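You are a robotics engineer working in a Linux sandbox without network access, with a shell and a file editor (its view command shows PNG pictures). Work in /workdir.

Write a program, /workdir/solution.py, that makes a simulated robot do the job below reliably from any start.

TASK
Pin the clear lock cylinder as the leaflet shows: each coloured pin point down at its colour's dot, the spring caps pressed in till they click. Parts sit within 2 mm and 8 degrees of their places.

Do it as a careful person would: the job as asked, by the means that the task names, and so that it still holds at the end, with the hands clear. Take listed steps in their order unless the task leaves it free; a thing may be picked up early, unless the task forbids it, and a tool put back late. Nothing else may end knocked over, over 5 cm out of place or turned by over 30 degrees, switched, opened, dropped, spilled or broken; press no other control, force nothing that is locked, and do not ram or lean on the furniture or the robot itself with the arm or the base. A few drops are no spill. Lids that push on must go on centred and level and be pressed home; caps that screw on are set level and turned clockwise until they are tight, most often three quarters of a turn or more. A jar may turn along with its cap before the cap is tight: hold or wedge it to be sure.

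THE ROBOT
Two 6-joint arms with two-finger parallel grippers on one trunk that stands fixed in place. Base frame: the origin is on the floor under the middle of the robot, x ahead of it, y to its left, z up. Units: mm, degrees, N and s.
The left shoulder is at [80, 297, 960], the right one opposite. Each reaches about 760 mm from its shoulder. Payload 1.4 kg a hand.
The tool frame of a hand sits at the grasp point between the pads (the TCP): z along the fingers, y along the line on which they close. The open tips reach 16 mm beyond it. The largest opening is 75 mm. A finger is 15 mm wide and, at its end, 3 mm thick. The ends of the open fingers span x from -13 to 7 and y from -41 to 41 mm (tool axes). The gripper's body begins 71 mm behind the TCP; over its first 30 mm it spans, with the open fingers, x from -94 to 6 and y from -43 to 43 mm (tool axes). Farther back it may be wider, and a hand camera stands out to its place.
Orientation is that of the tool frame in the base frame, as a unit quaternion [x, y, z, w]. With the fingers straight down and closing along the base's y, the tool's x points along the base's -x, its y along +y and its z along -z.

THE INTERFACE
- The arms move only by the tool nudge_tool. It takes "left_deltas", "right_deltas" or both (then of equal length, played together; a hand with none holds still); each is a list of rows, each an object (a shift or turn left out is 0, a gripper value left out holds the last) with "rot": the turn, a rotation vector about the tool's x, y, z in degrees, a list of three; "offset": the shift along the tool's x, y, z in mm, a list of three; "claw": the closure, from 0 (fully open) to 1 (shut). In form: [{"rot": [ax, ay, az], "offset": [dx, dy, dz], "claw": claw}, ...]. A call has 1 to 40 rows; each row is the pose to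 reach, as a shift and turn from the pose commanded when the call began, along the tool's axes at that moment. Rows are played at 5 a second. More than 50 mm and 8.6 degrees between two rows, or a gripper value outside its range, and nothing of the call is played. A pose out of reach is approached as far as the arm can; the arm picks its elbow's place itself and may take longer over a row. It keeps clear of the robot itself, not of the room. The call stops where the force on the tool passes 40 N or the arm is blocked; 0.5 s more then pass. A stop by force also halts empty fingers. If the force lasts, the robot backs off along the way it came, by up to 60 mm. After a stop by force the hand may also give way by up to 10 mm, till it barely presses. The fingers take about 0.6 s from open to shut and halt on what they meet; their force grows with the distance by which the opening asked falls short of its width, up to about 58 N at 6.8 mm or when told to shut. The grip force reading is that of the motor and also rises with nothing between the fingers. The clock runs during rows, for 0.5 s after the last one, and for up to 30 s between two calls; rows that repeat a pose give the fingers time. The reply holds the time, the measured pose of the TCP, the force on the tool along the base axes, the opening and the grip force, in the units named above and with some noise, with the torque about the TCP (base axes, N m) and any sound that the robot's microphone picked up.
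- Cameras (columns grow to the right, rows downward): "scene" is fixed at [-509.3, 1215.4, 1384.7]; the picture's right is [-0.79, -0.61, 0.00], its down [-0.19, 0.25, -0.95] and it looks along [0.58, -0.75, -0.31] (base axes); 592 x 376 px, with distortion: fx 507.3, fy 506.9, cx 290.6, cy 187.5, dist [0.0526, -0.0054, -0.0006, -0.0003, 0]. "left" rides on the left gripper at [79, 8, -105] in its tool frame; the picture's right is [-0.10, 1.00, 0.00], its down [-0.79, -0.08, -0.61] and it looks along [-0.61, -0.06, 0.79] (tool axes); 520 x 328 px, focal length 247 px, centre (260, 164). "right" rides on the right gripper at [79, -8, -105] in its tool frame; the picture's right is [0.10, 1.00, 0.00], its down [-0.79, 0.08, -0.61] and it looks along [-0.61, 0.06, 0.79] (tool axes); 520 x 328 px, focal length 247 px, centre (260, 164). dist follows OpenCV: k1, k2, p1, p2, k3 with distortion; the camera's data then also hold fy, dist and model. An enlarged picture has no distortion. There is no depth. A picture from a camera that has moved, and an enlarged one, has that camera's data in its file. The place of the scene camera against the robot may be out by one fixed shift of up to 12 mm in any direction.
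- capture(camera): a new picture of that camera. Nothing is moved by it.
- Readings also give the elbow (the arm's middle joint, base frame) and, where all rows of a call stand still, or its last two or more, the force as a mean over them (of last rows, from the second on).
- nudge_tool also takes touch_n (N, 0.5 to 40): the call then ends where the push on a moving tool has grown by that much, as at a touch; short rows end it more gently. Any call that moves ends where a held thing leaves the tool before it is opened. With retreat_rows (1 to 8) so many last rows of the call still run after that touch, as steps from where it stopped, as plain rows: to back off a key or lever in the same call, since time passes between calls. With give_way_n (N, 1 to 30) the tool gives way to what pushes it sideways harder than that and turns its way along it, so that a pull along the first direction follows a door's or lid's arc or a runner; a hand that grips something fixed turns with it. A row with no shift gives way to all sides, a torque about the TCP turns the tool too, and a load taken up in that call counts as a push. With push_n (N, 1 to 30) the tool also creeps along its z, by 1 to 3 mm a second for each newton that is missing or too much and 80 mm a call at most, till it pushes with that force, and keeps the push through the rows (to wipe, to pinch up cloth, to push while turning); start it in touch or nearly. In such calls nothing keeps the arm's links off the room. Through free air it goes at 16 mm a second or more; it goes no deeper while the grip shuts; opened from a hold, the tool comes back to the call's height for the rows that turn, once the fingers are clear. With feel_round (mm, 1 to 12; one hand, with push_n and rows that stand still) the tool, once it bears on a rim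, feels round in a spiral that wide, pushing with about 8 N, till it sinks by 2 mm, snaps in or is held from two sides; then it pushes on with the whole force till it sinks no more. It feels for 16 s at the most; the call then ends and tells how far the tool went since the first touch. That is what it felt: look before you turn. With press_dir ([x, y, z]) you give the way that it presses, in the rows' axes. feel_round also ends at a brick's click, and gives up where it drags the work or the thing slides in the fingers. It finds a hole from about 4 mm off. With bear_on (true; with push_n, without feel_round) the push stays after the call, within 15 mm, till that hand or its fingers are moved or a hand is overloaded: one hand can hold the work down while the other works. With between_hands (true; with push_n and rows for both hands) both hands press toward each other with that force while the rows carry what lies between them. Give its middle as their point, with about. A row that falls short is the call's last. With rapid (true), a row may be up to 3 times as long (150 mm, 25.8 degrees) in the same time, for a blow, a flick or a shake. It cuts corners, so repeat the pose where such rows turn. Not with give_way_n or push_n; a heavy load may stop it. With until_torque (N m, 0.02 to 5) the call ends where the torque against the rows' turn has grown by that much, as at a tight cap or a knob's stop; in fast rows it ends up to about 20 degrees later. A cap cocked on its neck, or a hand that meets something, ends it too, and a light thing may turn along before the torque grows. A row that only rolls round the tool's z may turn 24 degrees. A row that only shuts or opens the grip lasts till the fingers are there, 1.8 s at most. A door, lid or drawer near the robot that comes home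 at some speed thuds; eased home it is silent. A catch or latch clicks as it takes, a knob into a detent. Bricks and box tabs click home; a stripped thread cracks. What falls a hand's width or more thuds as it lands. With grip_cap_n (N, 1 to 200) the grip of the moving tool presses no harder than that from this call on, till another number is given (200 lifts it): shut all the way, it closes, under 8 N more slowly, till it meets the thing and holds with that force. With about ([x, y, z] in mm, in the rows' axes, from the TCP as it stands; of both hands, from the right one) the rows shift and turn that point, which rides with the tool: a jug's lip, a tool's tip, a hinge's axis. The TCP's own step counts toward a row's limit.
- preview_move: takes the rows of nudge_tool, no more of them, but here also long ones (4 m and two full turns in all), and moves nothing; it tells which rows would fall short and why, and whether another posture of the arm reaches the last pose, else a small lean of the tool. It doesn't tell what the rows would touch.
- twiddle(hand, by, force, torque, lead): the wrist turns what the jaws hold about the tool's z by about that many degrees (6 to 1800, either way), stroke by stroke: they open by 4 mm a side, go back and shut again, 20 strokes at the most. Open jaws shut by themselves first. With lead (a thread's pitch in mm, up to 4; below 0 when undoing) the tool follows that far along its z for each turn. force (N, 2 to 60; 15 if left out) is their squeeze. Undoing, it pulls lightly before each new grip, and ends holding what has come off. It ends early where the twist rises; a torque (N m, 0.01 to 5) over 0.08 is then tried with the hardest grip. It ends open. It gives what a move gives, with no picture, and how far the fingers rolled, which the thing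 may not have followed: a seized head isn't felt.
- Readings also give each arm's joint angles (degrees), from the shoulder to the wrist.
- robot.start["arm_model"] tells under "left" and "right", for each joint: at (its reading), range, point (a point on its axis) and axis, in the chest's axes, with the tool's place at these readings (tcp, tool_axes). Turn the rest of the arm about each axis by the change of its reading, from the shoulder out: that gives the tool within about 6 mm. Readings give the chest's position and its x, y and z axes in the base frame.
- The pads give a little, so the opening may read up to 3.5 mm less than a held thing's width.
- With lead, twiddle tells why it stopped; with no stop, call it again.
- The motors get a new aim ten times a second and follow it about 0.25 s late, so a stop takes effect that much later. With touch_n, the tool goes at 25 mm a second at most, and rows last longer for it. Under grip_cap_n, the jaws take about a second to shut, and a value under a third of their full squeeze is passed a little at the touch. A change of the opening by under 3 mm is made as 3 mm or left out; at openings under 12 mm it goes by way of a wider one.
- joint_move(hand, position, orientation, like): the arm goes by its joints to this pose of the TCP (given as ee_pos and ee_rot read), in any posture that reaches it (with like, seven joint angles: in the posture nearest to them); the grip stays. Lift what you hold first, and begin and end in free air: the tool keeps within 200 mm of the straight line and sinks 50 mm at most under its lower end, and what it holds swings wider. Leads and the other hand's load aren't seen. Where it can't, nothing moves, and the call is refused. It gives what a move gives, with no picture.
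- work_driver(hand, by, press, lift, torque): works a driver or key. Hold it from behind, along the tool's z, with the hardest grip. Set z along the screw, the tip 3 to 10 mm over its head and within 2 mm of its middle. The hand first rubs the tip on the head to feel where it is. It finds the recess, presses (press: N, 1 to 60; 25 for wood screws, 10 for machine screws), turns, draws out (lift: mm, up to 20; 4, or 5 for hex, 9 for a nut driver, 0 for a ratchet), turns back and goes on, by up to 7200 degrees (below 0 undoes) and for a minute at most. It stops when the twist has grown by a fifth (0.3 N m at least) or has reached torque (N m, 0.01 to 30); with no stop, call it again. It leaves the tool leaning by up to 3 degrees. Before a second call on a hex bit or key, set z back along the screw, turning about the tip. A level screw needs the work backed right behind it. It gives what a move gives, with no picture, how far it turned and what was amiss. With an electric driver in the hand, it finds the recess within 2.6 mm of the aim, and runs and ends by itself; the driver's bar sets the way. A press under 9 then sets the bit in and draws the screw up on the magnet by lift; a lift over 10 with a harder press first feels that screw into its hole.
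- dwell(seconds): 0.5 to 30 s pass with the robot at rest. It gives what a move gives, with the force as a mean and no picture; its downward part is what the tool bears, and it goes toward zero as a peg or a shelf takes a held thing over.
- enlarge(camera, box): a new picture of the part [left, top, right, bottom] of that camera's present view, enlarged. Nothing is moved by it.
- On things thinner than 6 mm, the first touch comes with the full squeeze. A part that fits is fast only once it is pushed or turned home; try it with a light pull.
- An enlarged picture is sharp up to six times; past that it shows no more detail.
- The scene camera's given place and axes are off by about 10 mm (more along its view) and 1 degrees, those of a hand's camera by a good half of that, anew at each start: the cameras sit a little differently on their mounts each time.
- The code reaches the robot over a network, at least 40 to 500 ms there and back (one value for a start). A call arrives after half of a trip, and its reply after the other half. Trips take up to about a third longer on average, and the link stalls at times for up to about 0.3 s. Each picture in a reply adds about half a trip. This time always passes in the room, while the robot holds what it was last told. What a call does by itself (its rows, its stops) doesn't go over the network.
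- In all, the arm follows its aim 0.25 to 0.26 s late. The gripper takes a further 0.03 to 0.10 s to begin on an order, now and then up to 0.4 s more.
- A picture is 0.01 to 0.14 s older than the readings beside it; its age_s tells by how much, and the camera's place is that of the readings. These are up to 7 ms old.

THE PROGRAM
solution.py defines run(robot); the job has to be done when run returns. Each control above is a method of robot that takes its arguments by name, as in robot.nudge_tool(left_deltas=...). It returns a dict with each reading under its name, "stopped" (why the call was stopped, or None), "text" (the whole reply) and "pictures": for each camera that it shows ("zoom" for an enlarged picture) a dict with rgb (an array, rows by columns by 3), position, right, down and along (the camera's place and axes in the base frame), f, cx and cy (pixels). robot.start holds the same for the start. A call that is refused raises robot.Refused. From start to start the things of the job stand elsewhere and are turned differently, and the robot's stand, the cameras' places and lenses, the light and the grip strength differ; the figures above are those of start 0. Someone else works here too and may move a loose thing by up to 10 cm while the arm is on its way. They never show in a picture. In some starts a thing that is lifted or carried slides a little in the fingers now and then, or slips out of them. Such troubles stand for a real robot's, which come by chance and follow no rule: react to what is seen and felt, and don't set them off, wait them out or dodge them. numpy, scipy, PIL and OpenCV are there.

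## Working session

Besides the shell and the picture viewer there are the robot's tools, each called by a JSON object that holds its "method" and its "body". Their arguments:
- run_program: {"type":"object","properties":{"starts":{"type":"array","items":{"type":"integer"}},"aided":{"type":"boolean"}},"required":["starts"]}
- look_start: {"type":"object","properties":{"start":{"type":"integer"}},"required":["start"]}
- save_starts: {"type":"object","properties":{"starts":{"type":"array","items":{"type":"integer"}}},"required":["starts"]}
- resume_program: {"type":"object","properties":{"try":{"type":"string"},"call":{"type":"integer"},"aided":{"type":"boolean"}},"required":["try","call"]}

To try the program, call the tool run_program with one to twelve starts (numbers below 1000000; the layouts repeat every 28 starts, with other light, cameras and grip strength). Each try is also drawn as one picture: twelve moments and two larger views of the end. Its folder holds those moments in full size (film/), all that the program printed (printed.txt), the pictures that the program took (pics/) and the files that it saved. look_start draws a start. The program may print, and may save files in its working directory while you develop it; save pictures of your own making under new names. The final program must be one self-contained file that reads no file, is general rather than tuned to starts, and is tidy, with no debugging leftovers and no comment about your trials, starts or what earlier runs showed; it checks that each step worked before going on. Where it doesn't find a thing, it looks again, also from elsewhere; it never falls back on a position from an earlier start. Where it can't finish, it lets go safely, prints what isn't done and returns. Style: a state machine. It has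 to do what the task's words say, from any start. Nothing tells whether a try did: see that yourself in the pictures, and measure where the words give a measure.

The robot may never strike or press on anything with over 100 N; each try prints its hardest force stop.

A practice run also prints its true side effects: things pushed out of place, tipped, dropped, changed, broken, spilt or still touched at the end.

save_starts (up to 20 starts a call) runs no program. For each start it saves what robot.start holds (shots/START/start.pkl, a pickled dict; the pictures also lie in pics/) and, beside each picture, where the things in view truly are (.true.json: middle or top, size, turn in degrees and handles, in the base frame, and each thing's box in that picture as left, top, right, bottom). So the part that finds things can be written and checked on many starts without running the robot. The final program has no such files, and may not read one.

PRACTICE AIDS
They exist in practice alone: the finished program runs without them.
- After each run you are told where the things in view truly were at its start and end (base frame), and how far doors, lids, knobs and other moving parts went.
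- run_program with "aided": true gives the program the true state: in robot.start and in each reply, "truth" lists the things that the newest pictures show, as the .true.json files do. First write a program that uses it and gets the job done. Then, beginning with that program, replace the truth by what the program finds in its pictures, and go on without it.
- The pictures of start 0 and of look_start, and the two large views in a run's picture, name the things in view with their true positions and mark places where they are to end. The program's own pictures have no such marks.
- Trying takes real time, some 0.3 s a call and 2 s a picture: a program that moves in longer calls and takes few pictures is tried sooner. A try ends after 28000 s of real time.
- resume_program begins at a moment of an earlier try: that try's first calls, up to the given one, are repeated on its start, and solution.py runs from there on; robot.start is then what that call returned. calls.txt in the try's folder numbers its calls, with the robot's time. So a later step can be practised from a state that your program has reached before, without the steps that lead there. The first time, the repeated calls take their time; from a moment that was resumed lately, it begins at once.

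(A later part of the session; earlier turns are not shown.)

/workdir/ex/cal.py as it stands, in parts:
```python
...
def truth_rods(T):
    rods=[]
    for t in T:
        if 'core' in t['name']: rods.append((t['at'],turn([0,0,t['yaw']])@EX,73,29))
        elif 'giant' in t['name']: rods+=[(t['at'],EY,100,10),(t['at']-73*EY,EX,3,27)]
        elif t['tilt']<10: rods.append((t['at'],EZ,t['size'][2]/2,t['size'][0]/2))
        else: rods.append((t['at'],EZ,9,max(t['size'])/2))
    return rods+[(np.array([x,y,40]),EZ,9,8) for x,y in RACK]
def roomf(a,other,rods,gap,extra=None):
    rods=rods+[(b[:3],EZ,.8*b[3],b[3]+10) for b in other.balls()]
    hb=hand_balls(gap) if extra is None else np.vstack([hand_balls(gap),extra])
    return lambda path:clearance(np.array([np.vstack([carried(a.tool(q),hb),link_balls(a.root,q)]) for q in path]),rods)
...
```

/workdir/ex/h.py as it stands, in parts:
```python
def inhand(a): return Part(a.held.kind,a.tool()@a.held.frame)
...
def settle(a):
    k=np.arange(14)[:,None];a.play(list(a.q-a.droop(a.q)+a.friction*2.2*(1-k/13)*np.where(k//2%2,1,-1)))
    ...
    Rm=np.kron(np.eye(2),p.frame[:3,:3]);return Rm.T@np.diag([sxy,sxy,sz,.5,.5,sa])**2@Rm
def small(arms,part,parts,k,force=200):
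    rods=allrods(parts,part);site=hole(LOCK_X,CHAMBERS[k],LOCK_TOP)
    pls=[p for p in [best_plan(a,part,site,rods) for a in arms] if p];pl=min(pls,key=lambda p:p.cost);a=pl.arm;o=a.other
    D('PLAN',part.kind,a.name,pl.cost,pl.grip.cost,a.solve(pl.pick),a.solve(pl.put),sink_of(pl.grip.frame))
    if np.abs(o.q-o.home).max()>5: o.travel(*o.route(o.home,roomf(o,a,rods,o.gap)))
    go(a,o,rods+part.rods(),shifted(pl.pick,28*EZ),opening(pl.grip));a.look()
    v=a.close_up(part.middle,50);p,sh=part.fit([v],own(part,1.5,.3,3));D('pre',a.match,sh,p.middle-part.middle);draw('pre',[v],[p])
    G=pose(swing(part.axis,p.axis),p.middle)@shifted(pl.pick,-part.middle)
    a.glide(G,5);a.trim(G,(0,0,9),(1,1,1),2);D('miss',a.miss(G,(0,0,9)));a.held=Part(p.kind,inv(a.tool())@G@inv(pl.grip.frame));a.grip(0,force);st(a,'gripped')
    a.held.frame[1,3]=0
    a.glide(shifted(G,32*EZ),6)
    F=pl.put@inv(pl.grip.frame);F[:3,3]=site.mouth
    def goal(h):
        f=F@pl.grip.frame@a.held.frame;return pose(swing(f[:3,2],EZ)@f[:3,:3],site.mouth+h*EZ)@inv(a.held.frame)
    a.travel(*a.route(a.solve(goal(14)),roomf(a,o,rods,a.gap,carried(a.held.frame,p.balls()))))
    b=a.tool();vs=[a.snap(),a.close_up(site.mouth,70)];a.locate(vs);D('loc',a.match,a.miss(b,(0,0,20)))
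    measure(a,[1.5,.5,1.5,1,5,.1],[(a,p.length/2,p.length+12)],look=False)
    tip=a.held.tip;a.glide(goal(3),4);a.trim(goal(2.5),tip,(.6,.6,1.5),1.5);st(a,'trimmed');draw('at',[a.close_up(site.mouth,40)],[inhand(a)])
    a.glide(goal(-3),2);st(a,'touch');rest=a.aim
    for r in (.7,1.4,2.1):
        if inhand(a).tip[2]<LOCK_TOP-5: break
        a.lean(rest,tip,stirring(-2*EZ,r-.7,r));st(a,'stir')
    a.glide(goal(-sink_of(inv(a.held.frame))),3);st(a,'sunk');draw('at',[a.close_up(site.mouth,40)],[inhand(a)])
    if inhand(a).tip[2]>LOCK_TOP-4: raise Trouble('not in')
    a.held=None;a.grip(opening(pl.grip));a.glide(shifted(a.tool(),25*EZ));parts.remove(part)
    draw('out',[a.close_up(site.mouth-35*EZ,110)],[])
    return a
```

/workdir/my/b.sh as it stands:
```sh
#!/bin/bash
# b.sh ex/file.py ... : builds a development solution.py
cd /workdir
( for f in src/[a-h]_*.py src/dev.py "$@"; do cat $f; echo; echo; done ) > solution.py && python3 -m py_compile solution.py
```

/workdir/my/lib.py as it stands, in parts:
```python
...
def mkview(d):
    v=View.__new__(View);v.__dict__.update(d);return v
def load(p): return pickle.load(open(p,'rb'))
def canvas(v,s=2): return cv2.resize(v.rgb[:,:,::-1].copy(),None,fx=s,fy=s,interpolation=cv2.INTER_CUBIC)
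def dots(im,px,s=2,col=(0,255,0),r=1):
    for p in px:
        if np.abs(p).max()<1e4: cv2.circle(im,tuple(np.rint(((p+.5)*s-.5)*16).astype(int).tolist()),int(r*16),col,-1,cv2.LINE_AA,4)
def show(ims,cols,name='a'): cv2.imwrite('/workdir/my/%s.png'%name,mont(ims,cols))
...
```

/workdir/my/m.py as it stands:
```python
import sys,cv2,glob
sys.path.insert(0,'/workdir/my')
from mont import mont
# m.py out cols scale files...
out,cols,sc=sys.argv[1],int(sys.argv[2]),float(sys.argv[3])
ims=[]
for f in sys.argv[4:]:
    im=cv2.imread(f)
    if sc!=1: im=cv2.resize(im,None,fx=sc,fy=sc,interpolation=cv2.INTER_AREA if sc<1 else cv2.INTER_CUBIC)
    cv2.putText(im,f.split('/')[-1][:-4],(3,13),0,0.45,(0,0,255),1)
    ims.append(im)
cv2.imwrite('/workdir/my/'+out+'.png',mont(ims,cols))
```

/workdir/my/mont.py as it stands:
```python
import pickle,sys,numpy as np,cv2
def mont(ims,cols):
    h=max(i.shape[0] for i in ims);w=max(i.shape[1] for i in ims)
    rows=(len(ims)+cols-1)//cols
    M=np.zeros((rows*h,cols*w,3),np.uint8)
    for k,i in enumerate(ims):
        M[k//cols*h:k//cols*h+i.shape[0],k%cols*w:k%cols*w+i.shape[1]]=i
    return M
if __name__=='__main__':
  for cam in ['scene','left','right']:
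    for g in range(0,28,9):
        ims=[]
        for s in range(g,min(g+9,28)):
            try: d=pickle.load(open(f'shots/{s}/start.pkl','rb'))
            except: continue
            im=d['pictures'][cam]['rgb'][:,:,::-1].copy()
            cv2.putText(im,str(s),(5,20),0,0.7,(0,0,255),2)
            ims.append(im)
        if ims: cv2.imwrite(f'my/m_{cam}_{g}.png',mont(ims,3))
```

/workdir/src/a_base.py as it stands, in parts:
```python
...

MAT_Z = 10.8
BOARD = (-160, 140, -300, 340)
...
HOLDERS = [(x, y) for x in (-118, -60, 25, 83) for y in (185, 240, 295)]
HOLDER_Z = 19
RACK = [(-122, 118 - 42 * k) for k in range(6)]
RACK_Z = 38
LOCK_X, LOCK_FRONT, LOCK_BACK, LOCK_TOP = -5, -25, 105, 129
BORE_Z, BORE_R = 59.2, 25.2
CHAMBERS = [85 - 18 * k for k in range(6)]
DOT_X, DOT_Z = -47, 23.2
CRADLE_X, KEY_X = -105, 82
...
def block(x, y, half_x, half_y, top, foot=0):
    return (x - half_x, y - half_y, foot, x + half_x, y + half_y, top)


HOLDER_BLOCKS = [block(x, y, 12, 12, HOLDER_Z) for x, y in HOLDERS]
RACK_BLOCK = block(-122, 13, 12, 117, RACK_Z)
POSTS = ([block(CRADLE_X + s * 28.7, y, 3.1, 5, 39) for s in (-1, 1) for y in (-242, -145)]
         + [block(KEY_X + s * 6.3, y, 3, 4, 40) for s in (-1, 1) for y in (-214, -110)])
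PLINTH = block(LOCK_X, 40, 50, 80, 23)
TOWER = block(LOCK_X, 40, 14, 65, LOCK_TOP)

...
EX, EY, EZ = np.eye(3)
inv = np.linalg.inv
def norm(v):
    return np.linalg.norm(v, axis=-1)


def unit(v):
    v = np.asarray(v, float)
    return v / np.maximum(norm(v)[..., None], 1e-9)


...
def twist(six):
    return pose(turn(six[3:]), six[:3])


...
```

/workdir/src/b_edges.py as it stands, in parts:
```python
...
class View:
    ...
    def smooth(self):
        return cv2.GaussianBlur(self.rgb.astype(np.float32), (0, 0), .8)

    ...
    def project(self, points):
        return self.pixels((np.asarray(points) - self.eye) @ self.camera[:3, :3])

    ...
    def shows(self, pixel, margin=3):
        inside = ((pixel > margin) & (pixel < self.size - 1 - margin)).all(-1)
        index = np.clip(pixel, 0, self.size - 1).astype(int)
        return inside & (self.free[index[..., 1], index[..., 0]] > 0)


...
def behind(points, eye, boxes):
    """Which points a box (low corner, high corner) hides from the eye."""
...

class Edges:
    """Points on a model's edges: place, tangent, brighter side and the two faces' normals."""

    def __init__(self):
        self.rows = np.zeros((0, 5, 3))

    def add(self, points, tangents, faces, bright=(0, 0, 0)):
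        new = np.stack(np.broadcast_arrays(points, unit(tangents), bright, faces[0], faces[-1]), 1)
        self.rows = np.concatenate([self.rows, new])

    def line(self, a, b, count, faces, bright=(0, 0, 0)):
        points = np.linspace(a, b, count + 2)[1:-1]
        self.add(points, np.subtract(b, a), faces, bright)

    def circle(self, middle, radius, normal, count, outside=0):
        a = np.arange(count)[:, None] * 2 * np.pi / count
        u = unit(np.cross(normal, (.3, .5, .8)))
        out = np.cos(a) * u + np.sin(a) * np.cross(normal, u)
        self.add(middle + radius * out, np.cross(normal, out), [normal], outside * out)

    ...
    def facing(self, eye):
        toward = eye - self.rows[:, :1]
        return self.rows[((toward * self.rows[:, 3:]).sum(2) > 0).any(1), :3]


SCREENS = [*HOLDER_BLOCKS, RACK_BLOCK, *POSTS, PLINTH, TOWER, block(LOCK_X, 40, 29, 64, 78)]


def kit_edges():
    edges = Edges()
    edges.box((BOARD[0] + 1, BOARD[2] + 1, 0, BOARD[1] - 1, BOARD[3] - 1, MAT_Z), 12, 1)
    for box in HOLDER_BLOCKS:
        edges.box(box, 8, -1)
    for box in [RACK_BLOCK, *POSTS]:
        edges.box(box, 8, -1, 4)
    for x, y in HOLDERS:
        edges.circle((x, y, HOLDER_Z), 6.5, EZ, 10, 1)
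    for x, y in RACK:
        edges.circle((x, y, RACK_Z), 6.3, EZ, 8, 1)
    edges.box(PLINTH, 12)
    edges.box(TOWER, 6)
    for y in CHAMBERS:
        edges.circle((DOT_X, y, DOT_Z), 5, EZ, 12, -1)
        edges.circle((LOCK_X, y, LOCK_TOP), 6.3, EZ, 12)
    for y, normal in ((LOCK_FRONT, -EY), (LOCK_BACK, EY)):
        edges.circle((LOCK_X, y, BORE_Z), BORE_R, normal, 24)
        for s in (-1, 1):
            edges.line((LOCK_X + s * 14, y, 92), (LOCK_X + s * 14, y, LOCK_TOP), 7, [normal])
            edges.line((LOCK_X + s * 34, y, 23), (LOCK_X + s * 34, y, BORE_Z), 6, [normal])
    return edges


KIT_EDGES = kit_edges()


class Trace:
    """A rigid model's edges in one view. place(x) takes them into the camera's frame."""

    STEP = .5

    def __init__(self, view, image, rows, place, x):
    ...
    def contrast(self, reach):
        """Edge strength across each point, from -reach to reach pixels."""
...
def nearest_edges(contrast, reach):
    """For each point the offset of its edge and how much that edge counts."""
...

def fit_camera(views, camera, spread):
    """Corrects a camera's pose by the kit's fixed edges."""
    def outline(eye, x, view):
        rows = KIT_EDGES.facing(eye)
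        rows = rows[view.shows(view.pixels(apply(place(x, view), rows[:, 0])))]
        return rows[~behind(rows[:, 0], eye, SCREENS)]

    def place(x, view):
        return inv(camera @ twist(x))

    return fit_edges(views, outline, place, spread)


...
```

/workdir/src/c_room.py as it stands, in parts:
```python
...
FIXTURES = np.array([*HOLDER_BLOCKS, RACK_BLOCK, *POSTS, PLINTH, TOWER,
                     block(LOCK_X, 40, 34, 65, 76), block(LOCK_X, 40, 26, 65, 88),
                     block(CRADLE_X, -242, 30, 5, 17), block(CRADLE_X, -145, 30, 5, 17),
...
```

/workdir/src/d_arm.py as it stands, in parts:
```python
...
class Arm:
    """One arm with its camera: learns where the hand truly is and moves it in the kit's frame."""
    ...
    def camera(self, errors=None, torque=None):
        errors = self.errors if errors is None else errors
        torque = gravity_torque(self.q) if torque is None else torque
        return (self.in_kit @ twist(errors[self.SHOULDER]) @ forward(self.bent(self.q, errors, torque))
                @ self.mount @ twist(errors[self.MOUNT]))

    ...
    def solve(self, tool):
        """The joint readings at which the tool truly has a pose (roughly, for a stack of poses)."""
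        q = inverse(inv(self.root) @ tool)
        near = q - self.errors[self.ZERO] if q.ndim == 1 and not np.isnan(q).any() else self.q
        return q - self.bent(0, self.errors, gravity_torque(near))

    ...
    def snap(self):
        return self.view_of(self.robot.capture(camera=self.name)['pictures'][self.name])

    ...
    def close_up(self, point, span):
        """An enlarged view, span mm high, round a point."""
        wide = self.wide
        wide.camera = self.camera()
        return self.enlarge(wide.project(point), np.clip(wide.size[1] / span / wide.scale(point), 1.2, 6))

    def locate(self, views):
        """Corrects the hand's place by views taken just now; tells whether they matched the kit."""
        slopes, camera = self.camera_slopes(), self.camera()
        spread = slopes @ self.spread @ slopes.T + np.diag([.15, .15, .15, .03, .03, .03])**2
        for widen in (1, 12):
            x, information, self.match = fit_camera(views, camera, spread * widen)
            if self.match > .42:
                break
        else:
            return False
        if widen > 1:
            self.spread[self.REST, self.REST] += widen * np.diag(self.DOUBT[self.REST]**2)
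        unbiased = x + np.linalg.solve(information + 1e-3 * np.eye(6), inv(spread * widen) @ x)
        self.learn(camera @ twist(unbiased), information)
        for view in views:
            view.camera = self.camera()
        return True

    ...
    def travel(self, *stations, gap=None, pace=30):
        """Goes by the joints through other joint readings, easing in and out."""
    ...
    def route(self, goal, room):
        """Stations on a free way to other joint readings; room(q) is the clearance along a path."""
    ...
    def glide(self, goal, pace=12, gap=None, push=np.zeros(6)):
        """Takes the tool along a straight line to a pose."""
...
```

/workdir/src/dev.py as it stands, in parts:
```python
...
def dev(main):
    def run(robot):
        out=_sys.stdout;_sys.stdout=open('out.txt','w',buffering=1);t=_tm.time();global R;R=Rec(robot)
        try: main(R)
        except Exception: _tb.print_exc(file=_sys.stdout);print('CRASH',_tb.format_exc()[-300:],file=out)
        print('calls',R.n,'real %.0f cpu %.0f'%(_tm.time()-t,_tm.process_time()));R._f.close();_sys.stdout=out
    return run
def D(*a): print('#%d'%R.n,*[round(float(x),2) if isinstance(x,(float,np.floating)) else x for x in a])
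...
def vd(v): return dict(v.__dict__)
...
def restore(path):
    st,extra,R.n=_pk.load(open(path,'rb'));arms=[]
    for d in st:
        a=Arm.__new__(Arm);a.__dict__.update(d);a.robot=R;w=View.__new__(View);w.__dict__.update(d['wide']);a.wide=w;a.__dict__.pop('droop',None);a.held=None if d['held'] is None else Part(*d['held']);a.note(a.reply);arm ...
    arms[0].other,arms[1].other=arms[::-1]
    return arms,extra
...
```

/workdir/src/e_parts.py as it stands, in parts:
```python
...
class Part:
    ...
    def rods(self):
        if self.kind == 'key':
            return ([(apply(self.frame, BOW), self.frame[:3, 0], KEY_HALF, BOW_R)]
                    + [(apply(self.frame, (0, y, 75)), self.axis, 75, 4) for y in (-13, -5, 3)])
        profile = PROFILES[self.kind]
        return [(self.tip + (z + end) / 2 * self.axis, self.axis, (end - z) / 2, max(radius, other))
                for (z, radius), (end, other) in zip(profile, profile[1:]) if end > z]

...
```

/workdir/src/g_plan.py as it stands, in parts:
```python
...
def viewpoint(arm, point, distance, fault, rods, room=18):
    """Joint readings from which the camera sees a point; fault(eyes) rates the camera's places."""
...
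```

{"method": "resume_program", "body": {"try": "019_start20", "call": 136}}

```text
start 20: the program ran to its end; ended at 406 s after 89 calls; force stops 0; side effects: cyl driver0 is still touched; picture: runs/020_start20/film.png
truly, at the start (base frame, mm): cylinder core middle [495.0, -304.0, 780.0], turned -90.0 degrees; giant key middle [682.0, -281.0, 780.0], turned -90.0 degrees; green key pin middle [442.0, 73.0, 763.0], turned 161.0 degrees; driver pin middle [578.0, 166.0, 761.0], turned -173.0 degrees; purple key pin middle [540.0, 85.0, 768.0], turned -90.0 degrees; driver pin middle [591.0, 135.0, 757.0], turned -92.0 degrees; orange key pin middle [538.0, 287.0, 754.0], turned 27.0 degrees; driver pin middle [593.0, 100.0, 761.0], turned 133.0 degrees; red key pin middle [476.0, 271.0, 750.0], turned 102.0 degrees; driver pin middle [632.0, 161.0, 761.0], turned 92.0 degrees; yellow key pin middle [444.0, 135.0, 762.0], turned -165.0 degrees; driver pin middle [683.0, 140.0, 761.0], turned -90.0 degrees; blue key pin middle [540.0, 140.0, 766.0], turned -90.0 degrees; driver pin middle [673.0, 112.0, 761.0], turned -103.0 degrees; spring cap middle [431.0, 3.0, 747.0], turned 160.0 degrees; spring cap middle [478.0, -24.0, 771.0], turned -90.0 degrees
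truly, at the end (base frame, mm): cylinder core middle [595.0, -69.0, 798.0], turned -90.0 degrees; giant key middle [595.0, -101.0, 793.0], turned -90.0 degrees; green key pin middle [442.0, 73.0, 763.0], turned 161.0 degrees; driver pin middle [596.0, -16.0, 879.0], turned 176.0 degrees; purple key pin middle [540.0, 85.0, 768.0], turned -90.0 degrees; driver pin middle [591.0, 135.0, 757.0], turned -92.0 degrees; orange key pin middle [538.0, 287.0, 754.0], turned 27.0 degrees; driver pin middle [593.0, 100.0, 761.0], turned 133.0 degrees; red key pin middle [596.0, -33.0, 798.0], turned 77.0 degrees; driver pin middle [632.0, 161.0, 761.0], turned 92.0 degrees; yellow key pin middle [444.0, 135.0, 762.0], turned -165.0 degrees; driver pin middle [683.0, 140.0, 761.0], turned -90.0 degrees; blue key pin middle [595.0, -14.0, 813.0], turned -104.0 degrees; driver pin middle [673.0, 112.0, 761.0], turned -103.0 degrees; spring cap middle [431.0, 3.0, 747.0], turned 160.0 degrees; spring cap middle [478.0, -24.0, 771.0], turned -90.0 degrees
CRASH s,[p for p in parts if p.kind==kind][0],parts,k)
    ~~~~~^^^^^^^^^^^^^^^^^^^^^^^^^^^^^^^^^^^^^^^^^^^^^^^^^^^^
  File "solution.py", line 1401, in small
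    if inhand(a).tip[2]>LOCK_TOP-4: raise Trouble('not in')
                                    ^^^^^^^^^^^^^^^^^^^^^^^
<run_path>.Trouble: not in
```

```bash
cd /workdir && cat runs/020_start20/out.txt; python3 my/m.py a 5 .6 runs/020_start20/d_*.jpg
```

```text
#138 [  -6.53 -101.25   50.21] [ 0.55  1.   -0.75  0.6  -0.1   0.52]
#139 [ -6.39 -99.83  50.41] [ 2.79  0.42 -0.29 -1.86  5.74  1.54] [-4.0, -8.1, 0.4]
#143 0.68
#144 0.68 0.57 [ -5.06 103.98  59.  ] [ 0.01 -0.07  0.  ] 0.71 [-4.73 98.66 58.8 ] [ 0.17 -0.09 -0.08]
#144 PLAN blue left 1.39 0.8 [-18.82  38.53 110.89 -15.45  -0.08   3.26] [-31.18  51.03  60.45  22.27   1.53   1.51] 14.0
#148 pre 0.8 0.99 [ 0.4  -0.23  0.26]
#152 miss [ 0.07 -0.89  0.86 -0.47 -0.17 -0.49]
#153 gripped tip [-60.14 239.56  10.95] [ 0.24 -0.08] lag [-0.11  0.45 -0.52  0.48  0.16 -0.44] [-0.9, 0.3, 1.0] 10.5
#157 loc 0.49 [ 0.43 -1.09  1.48 -0.1  -0.19 -0.03]
#158 measure blue 0.49 0.78 shift [-1.17 -0.41  0.42] [ 0.24 -0.03  0.  ] tip [ -6.02  88.75 142.65] [ 0.15 -0.5 ]
#165 trimmed tip [ -6.26  85.61 128.83] [ 0.5 -0.7] lag [-0.21  0.52 -0.98  0.18 -0.11  0.18] [-0.7, 0.1, -0.2] 10.5
#167 touch tip [ -5.87  85.24 126.71] [ 0.22 -0.42] lag [ 0.18 -1.28  1.04 -1.36 -0.61 -0.59] [2.7, -2.4, 1.1] 10.5
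#168 stir tip [ -8.06  86.56 120.23] [ 0.69 -0.08] lag [-0.01 -0.1  -0.29  1.33 -0.14 -0.34] [0.3, 0.0, -0.8] 10.5
#169 sunk tip [ -6.07  87.17 113.13] [ 0.35 -0.16] lag [-0.11  1.16  0.01 -0.54  0.4  -0.17] [-2.9, 1.2, 3.8] 10.5
#173 PLAN red left 10.99 4.0 [ -3.28  29.7  135.72 -31.09  -3.9    7.33] [-33.    54.05  55.21  24.33   2.8    0.24] 8.42
#176 pre 0.76 0.79 [ 0.67 -0.26  0.05]
#180 miss [-0.15 -0.7  -0.44 -0.06  0.35  0.03]
#181 gripped tip [-123.19  370.11    0.25] [-0.1  -0.05] lag [-0.32  0.4   0.07 -0.35  0.25  0.05] [0.0, 0.1, 0.4] 10.2
#185 loc 0.54 [ 0.19 -0.21  0.3  -0.06  0.04 -0.01]
#186 measure red 0.54 0.78 shift [-1.45 -0.38  0.52] [0.01 0.25 0.  ] tip [ -6.81  69.28 143.34] [ 0.4  -0.43]
#191 trimmed tip [ -4.4   67.16 131.56] [ 0.2 -0.4] lag [-0.08  0.47 -0.5   0.02  0.11  0.25] [-0.1, 0.6, 0.1] 10.5
#193 touch tip [ -5.89  66.62 127.77] [-0.   -0.19] lag [ 0.16 -0.97  0.61 -0.93 -0.38  0.18] [5.9, -3.3, 1.4] 10.5
#194 stir tip [ -9.17  68.19 121.65] [ 0.43 -0.39] lag [-0.03  0.33 -0.71  1.46 -0.2  -0.01] [2.4, -1.5, 0.4] 10.5
#195 sunk tip [ -7.42  68.54 119.31] [ 0.29 -0.3 ] lag [ 0.27  1.47 -1.17 -0.43  0.42 -0.43] [-5.3, 2.8, 0.7] 10.5
#199 PLAN driver left 9.95 1.8 [-13.86  43.6  107.91 -22.46  -3.79   6.24] [-31.16  47.2   70.92  10.47   1.73   1.44] 7.55
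#202 pre 0.75 0.87 [-0.07 -0.    0.32]
#205 miss [-0.31 -0.05  0.48  0.33  0.39  0.26]
#206 gripped tip [-22.1  265.73  11.04] [-0.07  0.02] lag [-0.19  0.46 -0.   -0.42  0.32  0.13] [0.2, 0.3, 0.8] 10.5
#210 loc 0.65 [-0.25 -0.23 -0.16  0.07  0.02 -0.05]
#211 measure driver 0.65 0.95 shift [-0.35 -0.31 -0.22] [0.08 0.08 0.  ] tip [ -7.48  85.55 141.74] [ 0.13 -0.37]
#218 trimmed tip [ -5.47  85.53 129.81] [-0.05 -0.3 ] lag [ 0.07  0.56 -0.89 -0.04  0.15 -0.19] [-1.4, 0.7, -0.2] 10.5
#220 touch tip [ -5.52  85.43 127.75] [-0.03 -0.2 ] lag [ 0.27  1.39  0.46 -0.85 -0.64  0.23] [-2.4, 0.8, 4.9] 10.5
#221 stir tip [ -5.97  84.97 127.01] [-0.01  0.09] lag [ 0.17  2.32  0.61  1.2  -0.13  0.1 ] [-4.0, 2.8, 5.7] 10.5
#222 stir tip [ -6.11  84.88 126.83] [0.07 0.19] lag [0.1  2.32 0.59 1.21 0.17 0.02] [-4.5, 2.7, 5.3] 10.5
#223 stir tip [ -6.03  84.88 126.83] [0.06 0.19] lag [0.1  2.31 0.6  1.22 0.18 0.02] [-3.8, 0.5, 6.8] 10.5
#224 sunk tip [ -5.42  85.42 126.15] [-0.14  0.34] lag [-0.14  1.92  0.1  -0.49  0.88 -0.38] [-4.5, 3.3, 4.5] 10.5
Traceback (most recent call last):
  File "solution.py", line 1268, in run
    try: main(R)
         ~~~~^^^
  File "solution.py", line 1420, in run
    small(arms,[p for p in parts if p.kind==kind][0],parts,k)
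    ~~~~~^^^^^^^^^^^^^^^^^^^^^^^^^^^^^^^^^^^^^^^^^^^^^^^^^^^^
  File "solution.py", line 1401, in small
    if inhand(a).tip[2]>LOCK_TOP-4: raise Trouble('not in')
                                    ^^^^^^^^^^^^^^^^^^^^^^^
<run_path>.Trouble: not in
calls 225 real 141 cpu 5
```

View /workdir/my/a.png

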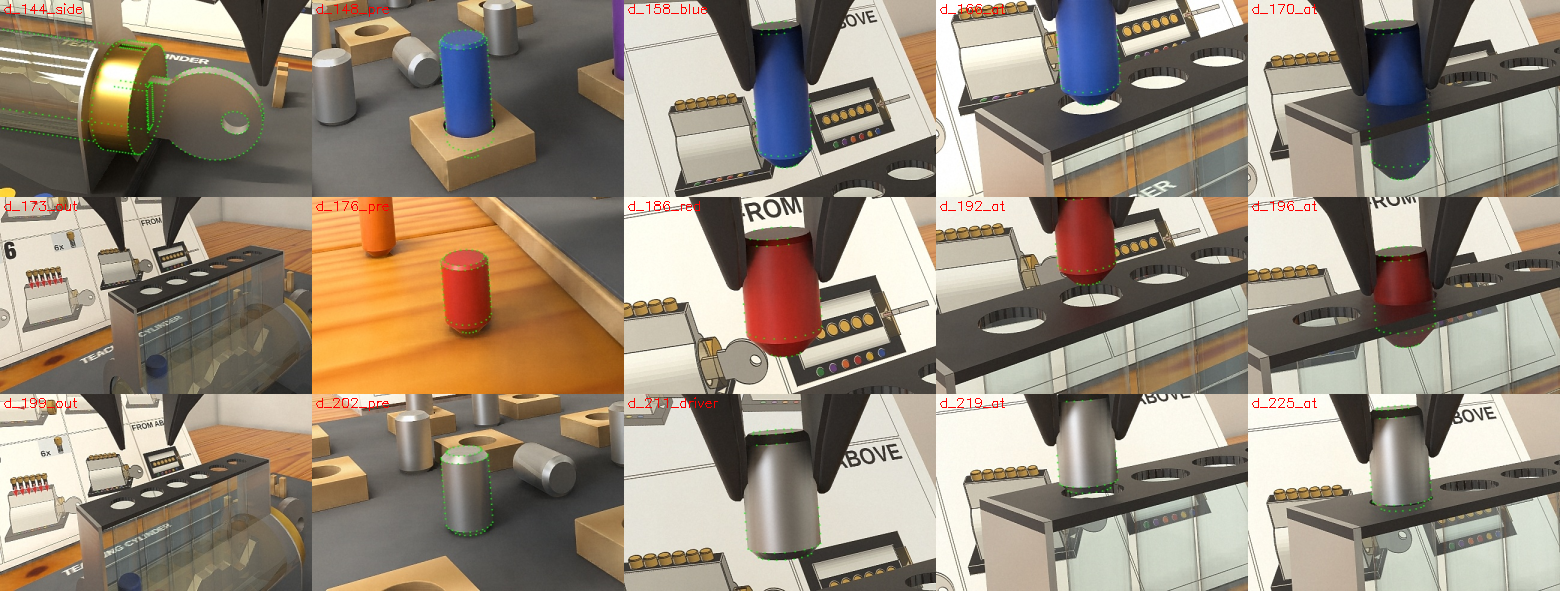

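```bash
cd /workdir && ls runs/020_start20/pics | tail -12; du -sh runs; df -h . | tail -1; python3 my/m.py a 2 1.5 runs/020_start20/d_219* runs/020_start20/d_225*
```

```text
240_zoom.json
240_zoom.png
248_left.json
248_left.png
249_zoom.json
249_zoom.png
250_zoom.json
250_zoom.png
258_zoom.json
258_zoom.png
265_zoom.json
265_zoom.png
710M	runs
/dev/vda        252G  2.2G   79G   3% /
```

View /workdir/my/a.png

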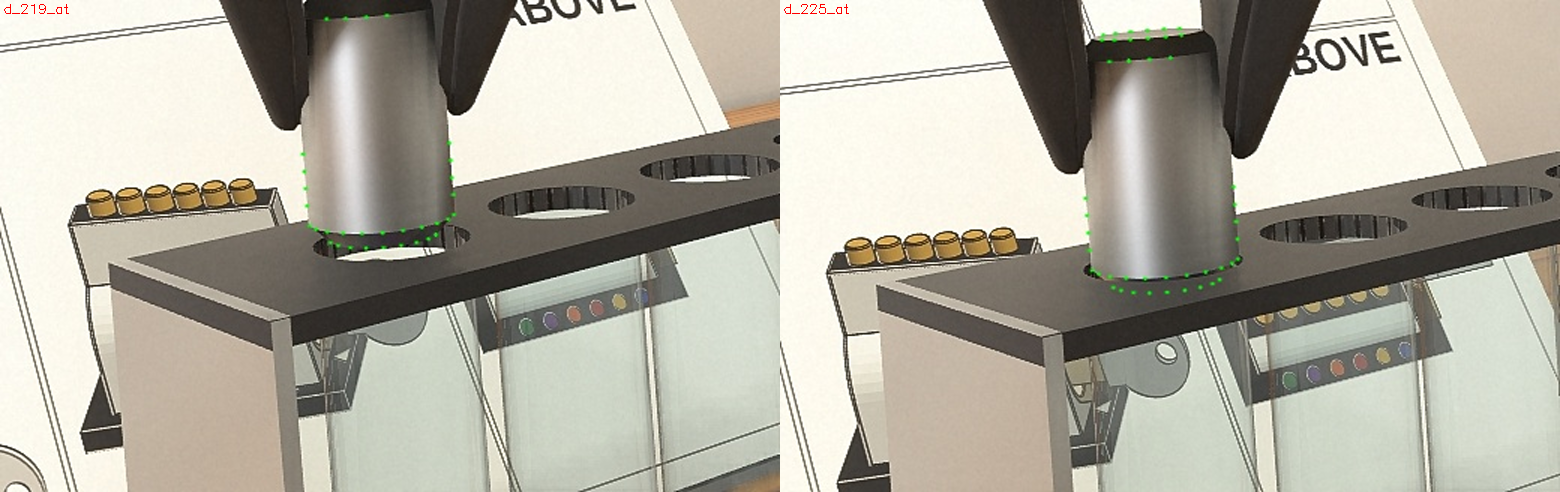

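```bash
cd /workdir && python3 - <<'E'
s=open('src/dev.py').read()
s+='''_vo=Arm.view_of
def _view_of(self,picture):
    v=_vo(self,picture);R.views.append((R.n,self.name,self.gap,v))
    while len(R.views)>8: _flush()
    return v
def _flush():
    n,name,gap,v=R.views.pop(0);d=vd(v);d.update(n=n,arm=name,gap=gap,rgb=cv2.imencode('.png',v.rgb,[cv2.IMWRITE_PNG_COMPRESSION,1])[1],free=cv2.imencode('.png',v.free)[1]);_pk.dump(d,R._v);R._v.flush()
Arm.view_of=_view_of
'''
s=s.replace("s.t=0\n","s.t=0;s.views=[];s._v=open('views.pk','wb')\n").replace("        print('calls',R.n","        while R.views: _flush()\n        print('calls',R.n").replace("print('CRASH',_tb.format_exc()[-300:],file=out)","print('CRASH',_tb.format_exc()[-80:],file=out)")
open('src/dev.py','w').write(s)
E
cat >> my/lib.py <<'E'
def views(d,lo=0,hi=1e9):
    f=open(d+'/views.pk','rb');o=[]
    while True:
        try:x=pickle.load(f)
        except Exception:return o
        if x['n']>hi: return o
        if x['n']>=lo: x['rgb']=cv2.imdecode(x['rgb'],1);x['free']=cv2.imdecode(x['free'],0);o.append(mkview(x))
E
cat > ex/e7.py <<'E'
@dev
def run(robot):
    arms,T=restore('/workdir/runs/013_start20/ck_cal.pkl');rods=truth_rods(T)
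    for a in arms:
        o=a.other;P=np.array([-5,40,80.])
        for d in ([0,0,-1],[1,0,-1],[1,0,-.3],[.3,-a.side,-1],[1,-a.side,-.8],[1,-a.side,-.2],[.1,-a.side,-.4],[1,.6*a.side,-1]):
            d=unit(d)
            a.travel(*a.route(viewpoint(a,P,230,lambda e:150*norm(unit(P-e)-d),rods),roomf(a,o,rods,0)));settle(a)
            vs=[a.snap(),a.close_up((-5,40,125),95),a.close_up((-20,40,50),130)];a.locate(vs);D(a.match,a.camera()[:3,3])
        a.travel(*a.route(a.home,roomf(a,o,rods,0)))
E
my/b.sh ex/cal.py ex/h.py ex/e7.py
```

```text
(no output)
```

{"method": "resume_program", "body": {"try": "013_start20", "call": 48}}

```text
start 20: the program ran to its end; ended at 270 s after 83 calls; force stops 0; side effects: none; picture: runs/021_start20/film.png
truly, at the start (base frame, mm): cylinder core middle [495.0, -304.0, 780.0], turned -90.0 degrees; giant key middle [682.0, -281.0, 780.0], turned -90.0 degrees; green key pin middle [442.0, 73.0, 763.0], turned 161.0 degrees; driver pin middle [578.0, 166.0, 761.0], turned -173.0 degrees; purple key pin middle [540.0, 85.0, 768.0], turned -90.0 degrees; driver pin middle [591.0, 135.0, 757.0], turned -92.0 degrees; orange key pin middle [538.0, 287.0, 754.0], turned 27.0 degrees; driver pin middle [593.0, 100.0, 761.0], turned 133.0 degrees; red key pin middle [476.0, 271.0, 750.0], turned 102.0 degrees; driver pin middle [632.0, 161.0, 761.0], turned 92.0 degrees; yellow key pin middle [444.0, 135.0, 762.0], turned -165.0 degrees; driver pin middle [683.0, 140.0, 761.0], turned -90.0 degrees; blue key pin middle [540.0, 140.0, 766.0], turned -90.0 degrees; driver pin middle [673.0, 112.0, 761.0], turned -103.0 degrees; spring cap middle [431.0, 3.0, 747.0], turned 160.0 degrees; spring cap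 middle [478.0, -24.0, 771.0], turned -90.0 degrees
truly, at the end (base frame, mm): cylinder core middle [495.0, -304.0, 780.0], turned -90.0 degrees; giant key middle [682.0, -281.0, 780.0], turned -90.0 degrees; green key pin middle [442.0, 73.0, 763.0], turned 161.0 degrees; driver pin middle [578.0, 166.0, 761.0], turned -173.0 degrees; purple key pin middle [540.0, 85.0, 768.0], turned -90.0 degrees; driver pin middle [591.0, 135.0, 757.0], turned -92.0 degrees; orange key pin middle [538.0, 287.0, 754.0], turned 27.0 degrees; driver pin middle [593.0, 100.0, 761.0], turned 133.0 degrees; red key pin middle [476.0, 271.0, 750.0], turned 102.0 degrees; driver pin middle [632.0, 161.0, 761.0], turned 92.0 degrees; yellow key pin middle [444.0, 135.0, 762.0], turned -165.0 degrees; driver pin middle [683.0, 140.0, 761.0], turned -90.0 degrees; blue key pin middle [540.0, 140.0, 766.0], turned -90.0 degrees; driver pin middle [673.0, 112.0, 761.0], turned -103.0 degrees; spring cap middle [431.0, 3.0, 747.0], turned 160.0 degrees; spring cap middle [478.0, -24.0, 771.0], turned -90.0 degrees
```

```bash
cd /workdir && cat runs/021_start20/out.txt; cat > my/t.py <<'E'
exec(open('/workdir/my/lib.py').read())
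V=views('runs/021_start20');ims=[]
for i in (1,2,7,8,13,14,37,38,44):
    v=V[i];im=canvas(v,1);r=KIT_EDGES.facing(v.eye)[:,0];r=r[~behind(r,v.eye,SCREENS)];dots(im,v.project(r),1,r=.8);ims.append(im[::-1,::-1])
show(ims,3)
E
python3 my/t.py
```

```text
#54 0.74 [-53.27  83.1  325.12]
#59 0.57 [-198.42   49.56  266.84]
#64 0.67 [-200.53   44.45  142.18]
#69 0.7 [-53.21 177.87 240.86]
#74 0.61 [-158.18  180.08  193.38]
#79 0.64 [-191.35  236.46  125.03]
#84 0.6 [-26.95 238.59 171.01]
#89 0.71 [-184.25  -37.75  259.46]
#95 0.78 [-35.16  28.62 393.83]
#100 0.7 [-184.03   35.77  264.68]
#105 0.75 [-264.     37.74  159.72]
#110 0.72 [ -64.2  -131.87  263.18]
#115 0.65 [-149.84  -97.97  190.2 ]
#120 0.63 [-203.38 -159.07  121.12]
#125 0.65 [ -18.31 -195.99  176.6 ]
#130 0.47 [-168.35  120.98  228.33]
calls 131 real 91 cpu 4
```

View /workdir/my/a.png

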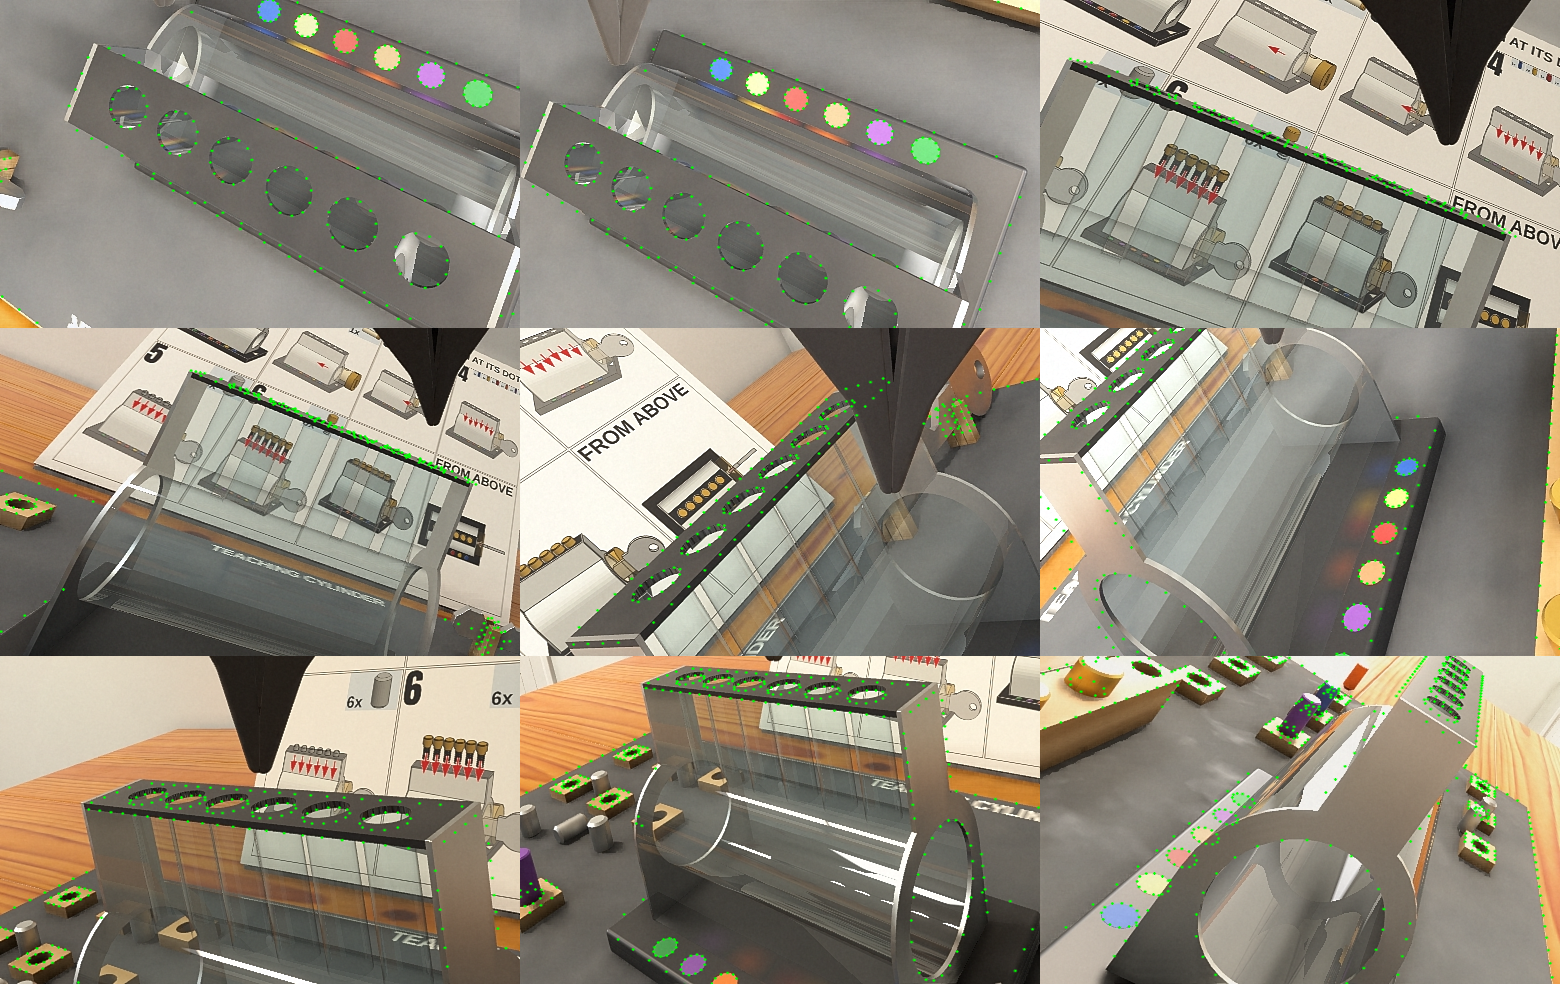

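```bash
cd /workdir && cat > my/ba6.py <<'E'
exec(open('/workdir/my/lib.py').read())
V=views('runs/021_start20');G=[V[i:i+3] for i in range(0,len(V),3)]
P0=dict(X=-5,top=131,hw=14,F=-25,B=105,y0=85,pitch=18,cr=6.5,pt=3,et=2,bz=59,br=25.2,rr=34,px=50,py=80,pz=23,dx=-47,dz=23.2,dr=5,hz=19,hh=12,hr=6.5,rz=38,rk=6.3,mz=10.8,be=1,pcx=-5,pcy=40)
names=list(P0)
def model(p):
    p=type('P',(),dict(zip(names,p)));e=Edges();lab=[]
    def mark(n): lab.extend([n]*(len(e.rows)-len(lab)))
    e.box((BOARD[0]+p.be,BOARD[2]+p.be,0,BOARD[1]-p.be,BOARD[3]-p.be,p.mz),12.16,1);mark('board')
    for x,y in HOLDERS: e.box(block(x,y,p.hh,p.hh,p.hz),7,-1)
    mark('holder')
    for box in [RACK_BLOCK[:5]+(p.rz,)]: e.box(box,8,-1,4)
    mark('rack')
    for box in POSTS: e.box(box,8,-1,4)
    mark('post')
    for x,y in HOLDERS: e.circle((x,y,p.hz),p.hr,EZ,10,1)
    for x,y in RACK: e.circle((x,y,p.rz),p.rk,EZ,8,1)
    mark('holes')
    e.box(block(p.pcx,p.pcy,p.px,p.py,p.pz),11.8);mark('plinth')
    e.box((p.X-p.hw,p.F,0,p.X+p.hw,p.B,p.top),6.05);mark('top')
    for s in(-1,1): e.line((p.X+s*p.hw,p.F+3,p.top-p.pt),(p.X+s*p.hw,p.B-3,p.top-p.pt),20,[s*EX])
    mark('under')
    for k in range(6):
        y=p.y0-k*p.pitch;e.circle((p.dx,y,p.dz),p.dr,EZ,12,-1);mark('dot');e.circle((p.X,y,p.top),p.cr,EZ,12);mark('cham')
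    for y,n in((p.F,-EY),(p.B,EY)):
        e.circle((p.X,y,p.bz),p.br,n,24);mark('bore');yi=y-n[1]*p.et
        e.circle((p.X,yi,p.bz),p.br,-n,24);mark('borein')
        e.line((p.X-p.hw,yi,p.top),(p.X+p.hw,yi,p.top),4,[EZ]);mark('topin')
        for s in(-1,1):
            e.line((p.X+s*p.hw,y,92),(p.X+s*p.hw,y,p.top),7,[n,s*EX]);mark('up')
            e.line((p.X+s*p.hw,yi,92),(p.X+s*p.hw,yi,p.top-3),7,[-n,s*EX]);mark('upin')
            e.line((p.X+s*p.rr,y,23),(p.X+s*p.rr,y,p.bz),6,[n]);mark('low')
            a=np.radians(np.arange(5,65,9))[:,None];o=s*np.cos(a)*EX+np.sin(a)*EZ
            e.add(np.array((p.X,y,p.bz))+p.rr*o,np.cross(EY,o),[n,o]);mark('ring')
    return e.rows,np.array(lab)
p=np.array(list(P0.values()),float);cams=[g[0].camera for g in G];IM=[[v.smooth() for v in g] for g in G]
for it,mm in enumerate((2,2,1.5,1,1,.7,.7,.5,.5,.5)):
    rows,lab=model(p);dP=np.stack([(model(p+.001*e)[0][:,0]-rows[:,0])/.001 for e in np.eye(len(p))],2)
    A=[];b=[];w=[];LB=[]
    for gi,g in enumerate(G):
        eye=cams[gi][:3,3];vis=(((eye-rows[:,:1])*rows[:,3:]).sum(2)>0).any(1)&~behind(rows[:,0],eye,np.array(SCREENS)+[1,1,1,-1,-1,-1])
        for v,im in zip(g,IM[gi]):
            v.camera=cams[gi];m=vis&v.shows(v.project(rows[:,0]))
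            if m.sum()<3: continue
            t=Trace(v,im,rows[m,:3],lambda x:inv(cams[gi]@twist(x)),np.zeros(6));reach=max(2,int(mm*v.f/220*1.5))
            miss,tr=nearest_edges(t.contrast(reach),reach)
            J=np.stack([((v.project(rows[m,0]+.01*dP[m,:,k])-t.at)*t.across).sum(1)/.01 for k in range(len(p))],1)
            C=np.zeros((m.sum(),6*len(G)));C[:,6*gi:6*gi+6]=t.slopes;A.append(np.c_[J,C]);b.append(miss);w.append(np.c_[tr,np.full(len(tr),reach*.35)]);LB.append(lab[m])
    A=np.vstack(A);b=np.concatenate(b);w=np.vstack(w);LB=np.concatenate(LB);x=np.zeros(A.shape[1])
    for _ in range(4):
        r=b-A@x;W=w[:,0]/(1+(r/w[:,1])**2)**2;x=np.linalg.solve(A.T@(A*W[:,None])+np.eye(len(x)),A.T@(W*b))
    p=p+x[:len(p)];cams=[c@twist(x[len(p)+6*i:][:6]) for i,c in enumerate(cams)]
print({n:round(float(v),2) for n,v in zip(names,p)})
print({str(l):(int((LB==l).sum()),round(float(np.mean((np.sqrt(w[:,0])*(abs(r)<.84))[LB==l])),2)) for l in dict.fromkeys(lab)})
E
python3 my/ba6.py
```

```text
{'X': -4.97, 'top': 130.43, 'hw': 13.12, 'F': -24.14, 'B': 104.25, 'y0': 85.1, 'pitch': 18.02, 'cr': 6.44, 'pt': 2.02, 'et': 1.61, 'bz': 59.27, 'br': 25.07, 'rr': 34.08, 'px': 49.81, 'py': 79.61, 'pz': 22.52, 'dx': -46.97, 'dz': 23.41, 'dr': 5.06, 'hz': 19.31, 'hh': 12.06, 'hr': 6.2, 'rz': 38.33, 'rk': 6.16, 'mz': 11.25, 'be': 2.21, 'pcx': -5.09, 'pcy': 39.79}
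{'board': (1052, 0.86), 'holder': (1153, 0.9), 'rack': (480, 0.91), 'post': (1300, 0.63), 'holes': (1258, 0.77), 'plinth': (525, 0.69), 'top': (1944, 0.87), 'under': (844, 0.91), 'dot': (1798, 0.97), 'cham': (2810, 0.8), 'bore': (332, 0.83), 'borein': (51, 0.76), 'topin': (256, 0.93), 'up': (664, 0.78), 'upin': (519, 0.71), 'low': (112, 0.84), 'ring': (582, 0.82)}
```

```bash
cd /workdir && python3 - <<'E'
s=open('src/a_base.py').read()
s=s.replace("MAT_Z = 10.8","MAT_Z = 11").replace("= -5, -25, 105, 129","= -5, -24.1, 104.1, 130.1").replace("BORE_Z, BORE_R = 59.2, 25.2","BORE_Z, BORE_R = 59, 25.1").replace("TOWER = block(LOCK_X, 40, 14, 65, LOCK_TOP)","TOWER = block(LOCK_X, 40, 13.1, 64.1, LOCK_TOP)").replace("PLINTH = block(LOCK_X, 40, 50, 80, 23)","PLINTH = block(LOCK_X, 40, 49.8, 79.7, 22.3)").replace("-47, 23.2","-47, 23.1")
open('src/a_base.py','w').write(s)
s=open('src/b_edges.py').read()
a=s.index("def kit_edges");b=s.index("KIT_EDGES = ")
s=s[:a]+'''def kit_edges():
    edges = Edges()
    edges.box((BOARD[0] + 2, BOARD[2] + 2, 0, BOARD[1] - 2, BOARD[3] - 2, MAT_Z), 12, 1)
    for box in HOLDER_BLOCKS:
        edges.box(box, 8, -1)
    for box in [RACK_BLOCK, *POSTS]:
        edges.box(box, 8, -1, 3)
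    for x, y in HOLDERS:
        edges.circle((x, y, HOLDER_Z), 6.3, EZ, 10, 1)
    for x, y in RACK:
        edges.circle((x, y, RACK_Z), 6.2, EZ, 8, 1)
    edges.box(PLINTH, 12)
    edges.box(TOWER, 6)
    for y in CHAMBERS:
        edges.circle((DOT_X, y, DOT_Z), 5, EZ, 12, -1)
        edges.circle((LOCK_X, y, LOCK_TOP), 6.45, EZ, 12)
    arc = np.radians(np.arange(5, 65, 9))[:, None]
    for x, side in ((TOWER[0], -EX), (TOWER[3], EX)):
        edges.line((x, LOCK_FRONT, LOCK_TOP - 2), (x, LOCK_BACK, LOCK_TOP - 2), 20, [side])
        out = np.cos(arc) * side + np.sin(arc) * EZ
        for y, end in ((LOCK_FRONT, -EY), (LOCK_BACK, EY)):
            foot, top = np.array([x, y, 92]), np.array([x, y, LOCK_TOP])
            edges.line(foot, top, 7, [end, side])
            edges.line(foot - 1.6 * end, top - 1.6 * end, 7, [-end, side])
            edges.add((LOCK_X, y, BORE_Z) + 34 * out, np.cross(EY, out), [end, out])
            edges.line((LOCK_X, y, 23) + 34 * side, (LOCK_X, y, BORE_Z) + 34 * side, 6, [end])
    for y, end in ((LOCK_FRONT, -EY), (LOCK_BACK, EY)):
        edges.circle((LOCK_X, y, BORE_Z), BORE_R, end, 24)
    return edges


'''+s[b:]
s=s.replace("block(LOCK_X, 40, 29, 64, 78)]","block(LOCK_X, 40, 28, 63, 76)]")
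s=s.replace('''def fit_camera(views, camera, spread):
    """Corrects a camera's pose by the kit's fixed edges."""''','''def fit_camera(views, camera, spread, rods=()):
    """Corrects a camera's pose by those of the kit's fixed edges that the rods don't hide."""''')
s=s.replace("return rows[~behind(rows[:, 0], eye, SCREENS)]","return rows[~behind(rows[:, 0], eye, SCREENS) & ~behind_rods(rows[:, 0], eye, rods)]")
s=s.replace('''class Edges:''','''def behind_rods(points, eye, rods):
    """Which points a rod (middle, axis, half length, radius) hides from the eye."""
    if not len(rods):
        return np.zeros(len(points), bool)
    middle, axis, half, radius = map(np.array, zip(*rods))
    start, way = eye - middle, points - eye
    level, climb = (start * axis).sum(1), way @ axis.T + 1e-9
    a = (way**2).sum(1)[:, None] - climb**2
    b = way @ start.T - climb * level
    root = np.sqrt(np.maximum(b**2 - a * ((start**2).sum(1) - level**2 - radius**2), 0))
    ends = (-half - level) / climb, (half - level) / climb
    near = np.maximum((-b - root) / a, np.minimum(*ends))
    far = np.minimum((root - b) / a, np.maximum(*ends))
    return ((near < far) & (far > 0) & (near < 1)).any(1)


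class Edges:''')
open('src/b_edges.py','w').write(s)
s=open('src/c_room.py').read()
s=s.replace("block(LOCK_X, 40, 34, 65, 76), block(LOCK_X, 40, 26, 65, 88)","block(LOCK_X, 40, 34, 64, 74), block(LOCK_X, 40, 26, 64, 86)")
open('src/c_room.py','w').write(s)
s=open('src/d_arm.py').read()
s=s.replace("def locate(self, views):","def locate(self, views, rods=()):").replace("fit_camera(views, camera, spread * widen)","fit_camera(views, camera, spread * widen, rods)")
open('src/d_arm.py','w').write(s)
s=open('ex/h.py').read()
s=s.replace("def small(arms,part,parts,k,force=200):","def small(arms,part,parts,k,force=200,stop=False):").replace("    tip=a.held.tip;a.glide(goal(3),4)","    if stop: return a,goal\n    tip=a.held.tip;a.glide(goal(3),4)").replace("a.locate(vs);D('loc'","a.locate(vs,rods+inhand(a).rods());D('loc'")
open('ex/h.py','w').write(s)
E
python3 my/m.py a 2 1.5 runs/020_start20/d_144*; python3 - <<'E'
import json,glob
print([t for t in json.load(open(glob.glob('/workdir/shots/20/pics/*scene.true.json')[0])) if isinstance(t,dict) and ('core' in t['name'] or 'giant' in t['name'] or 'cap' in t['name'])])
E
```

```text
[]
```

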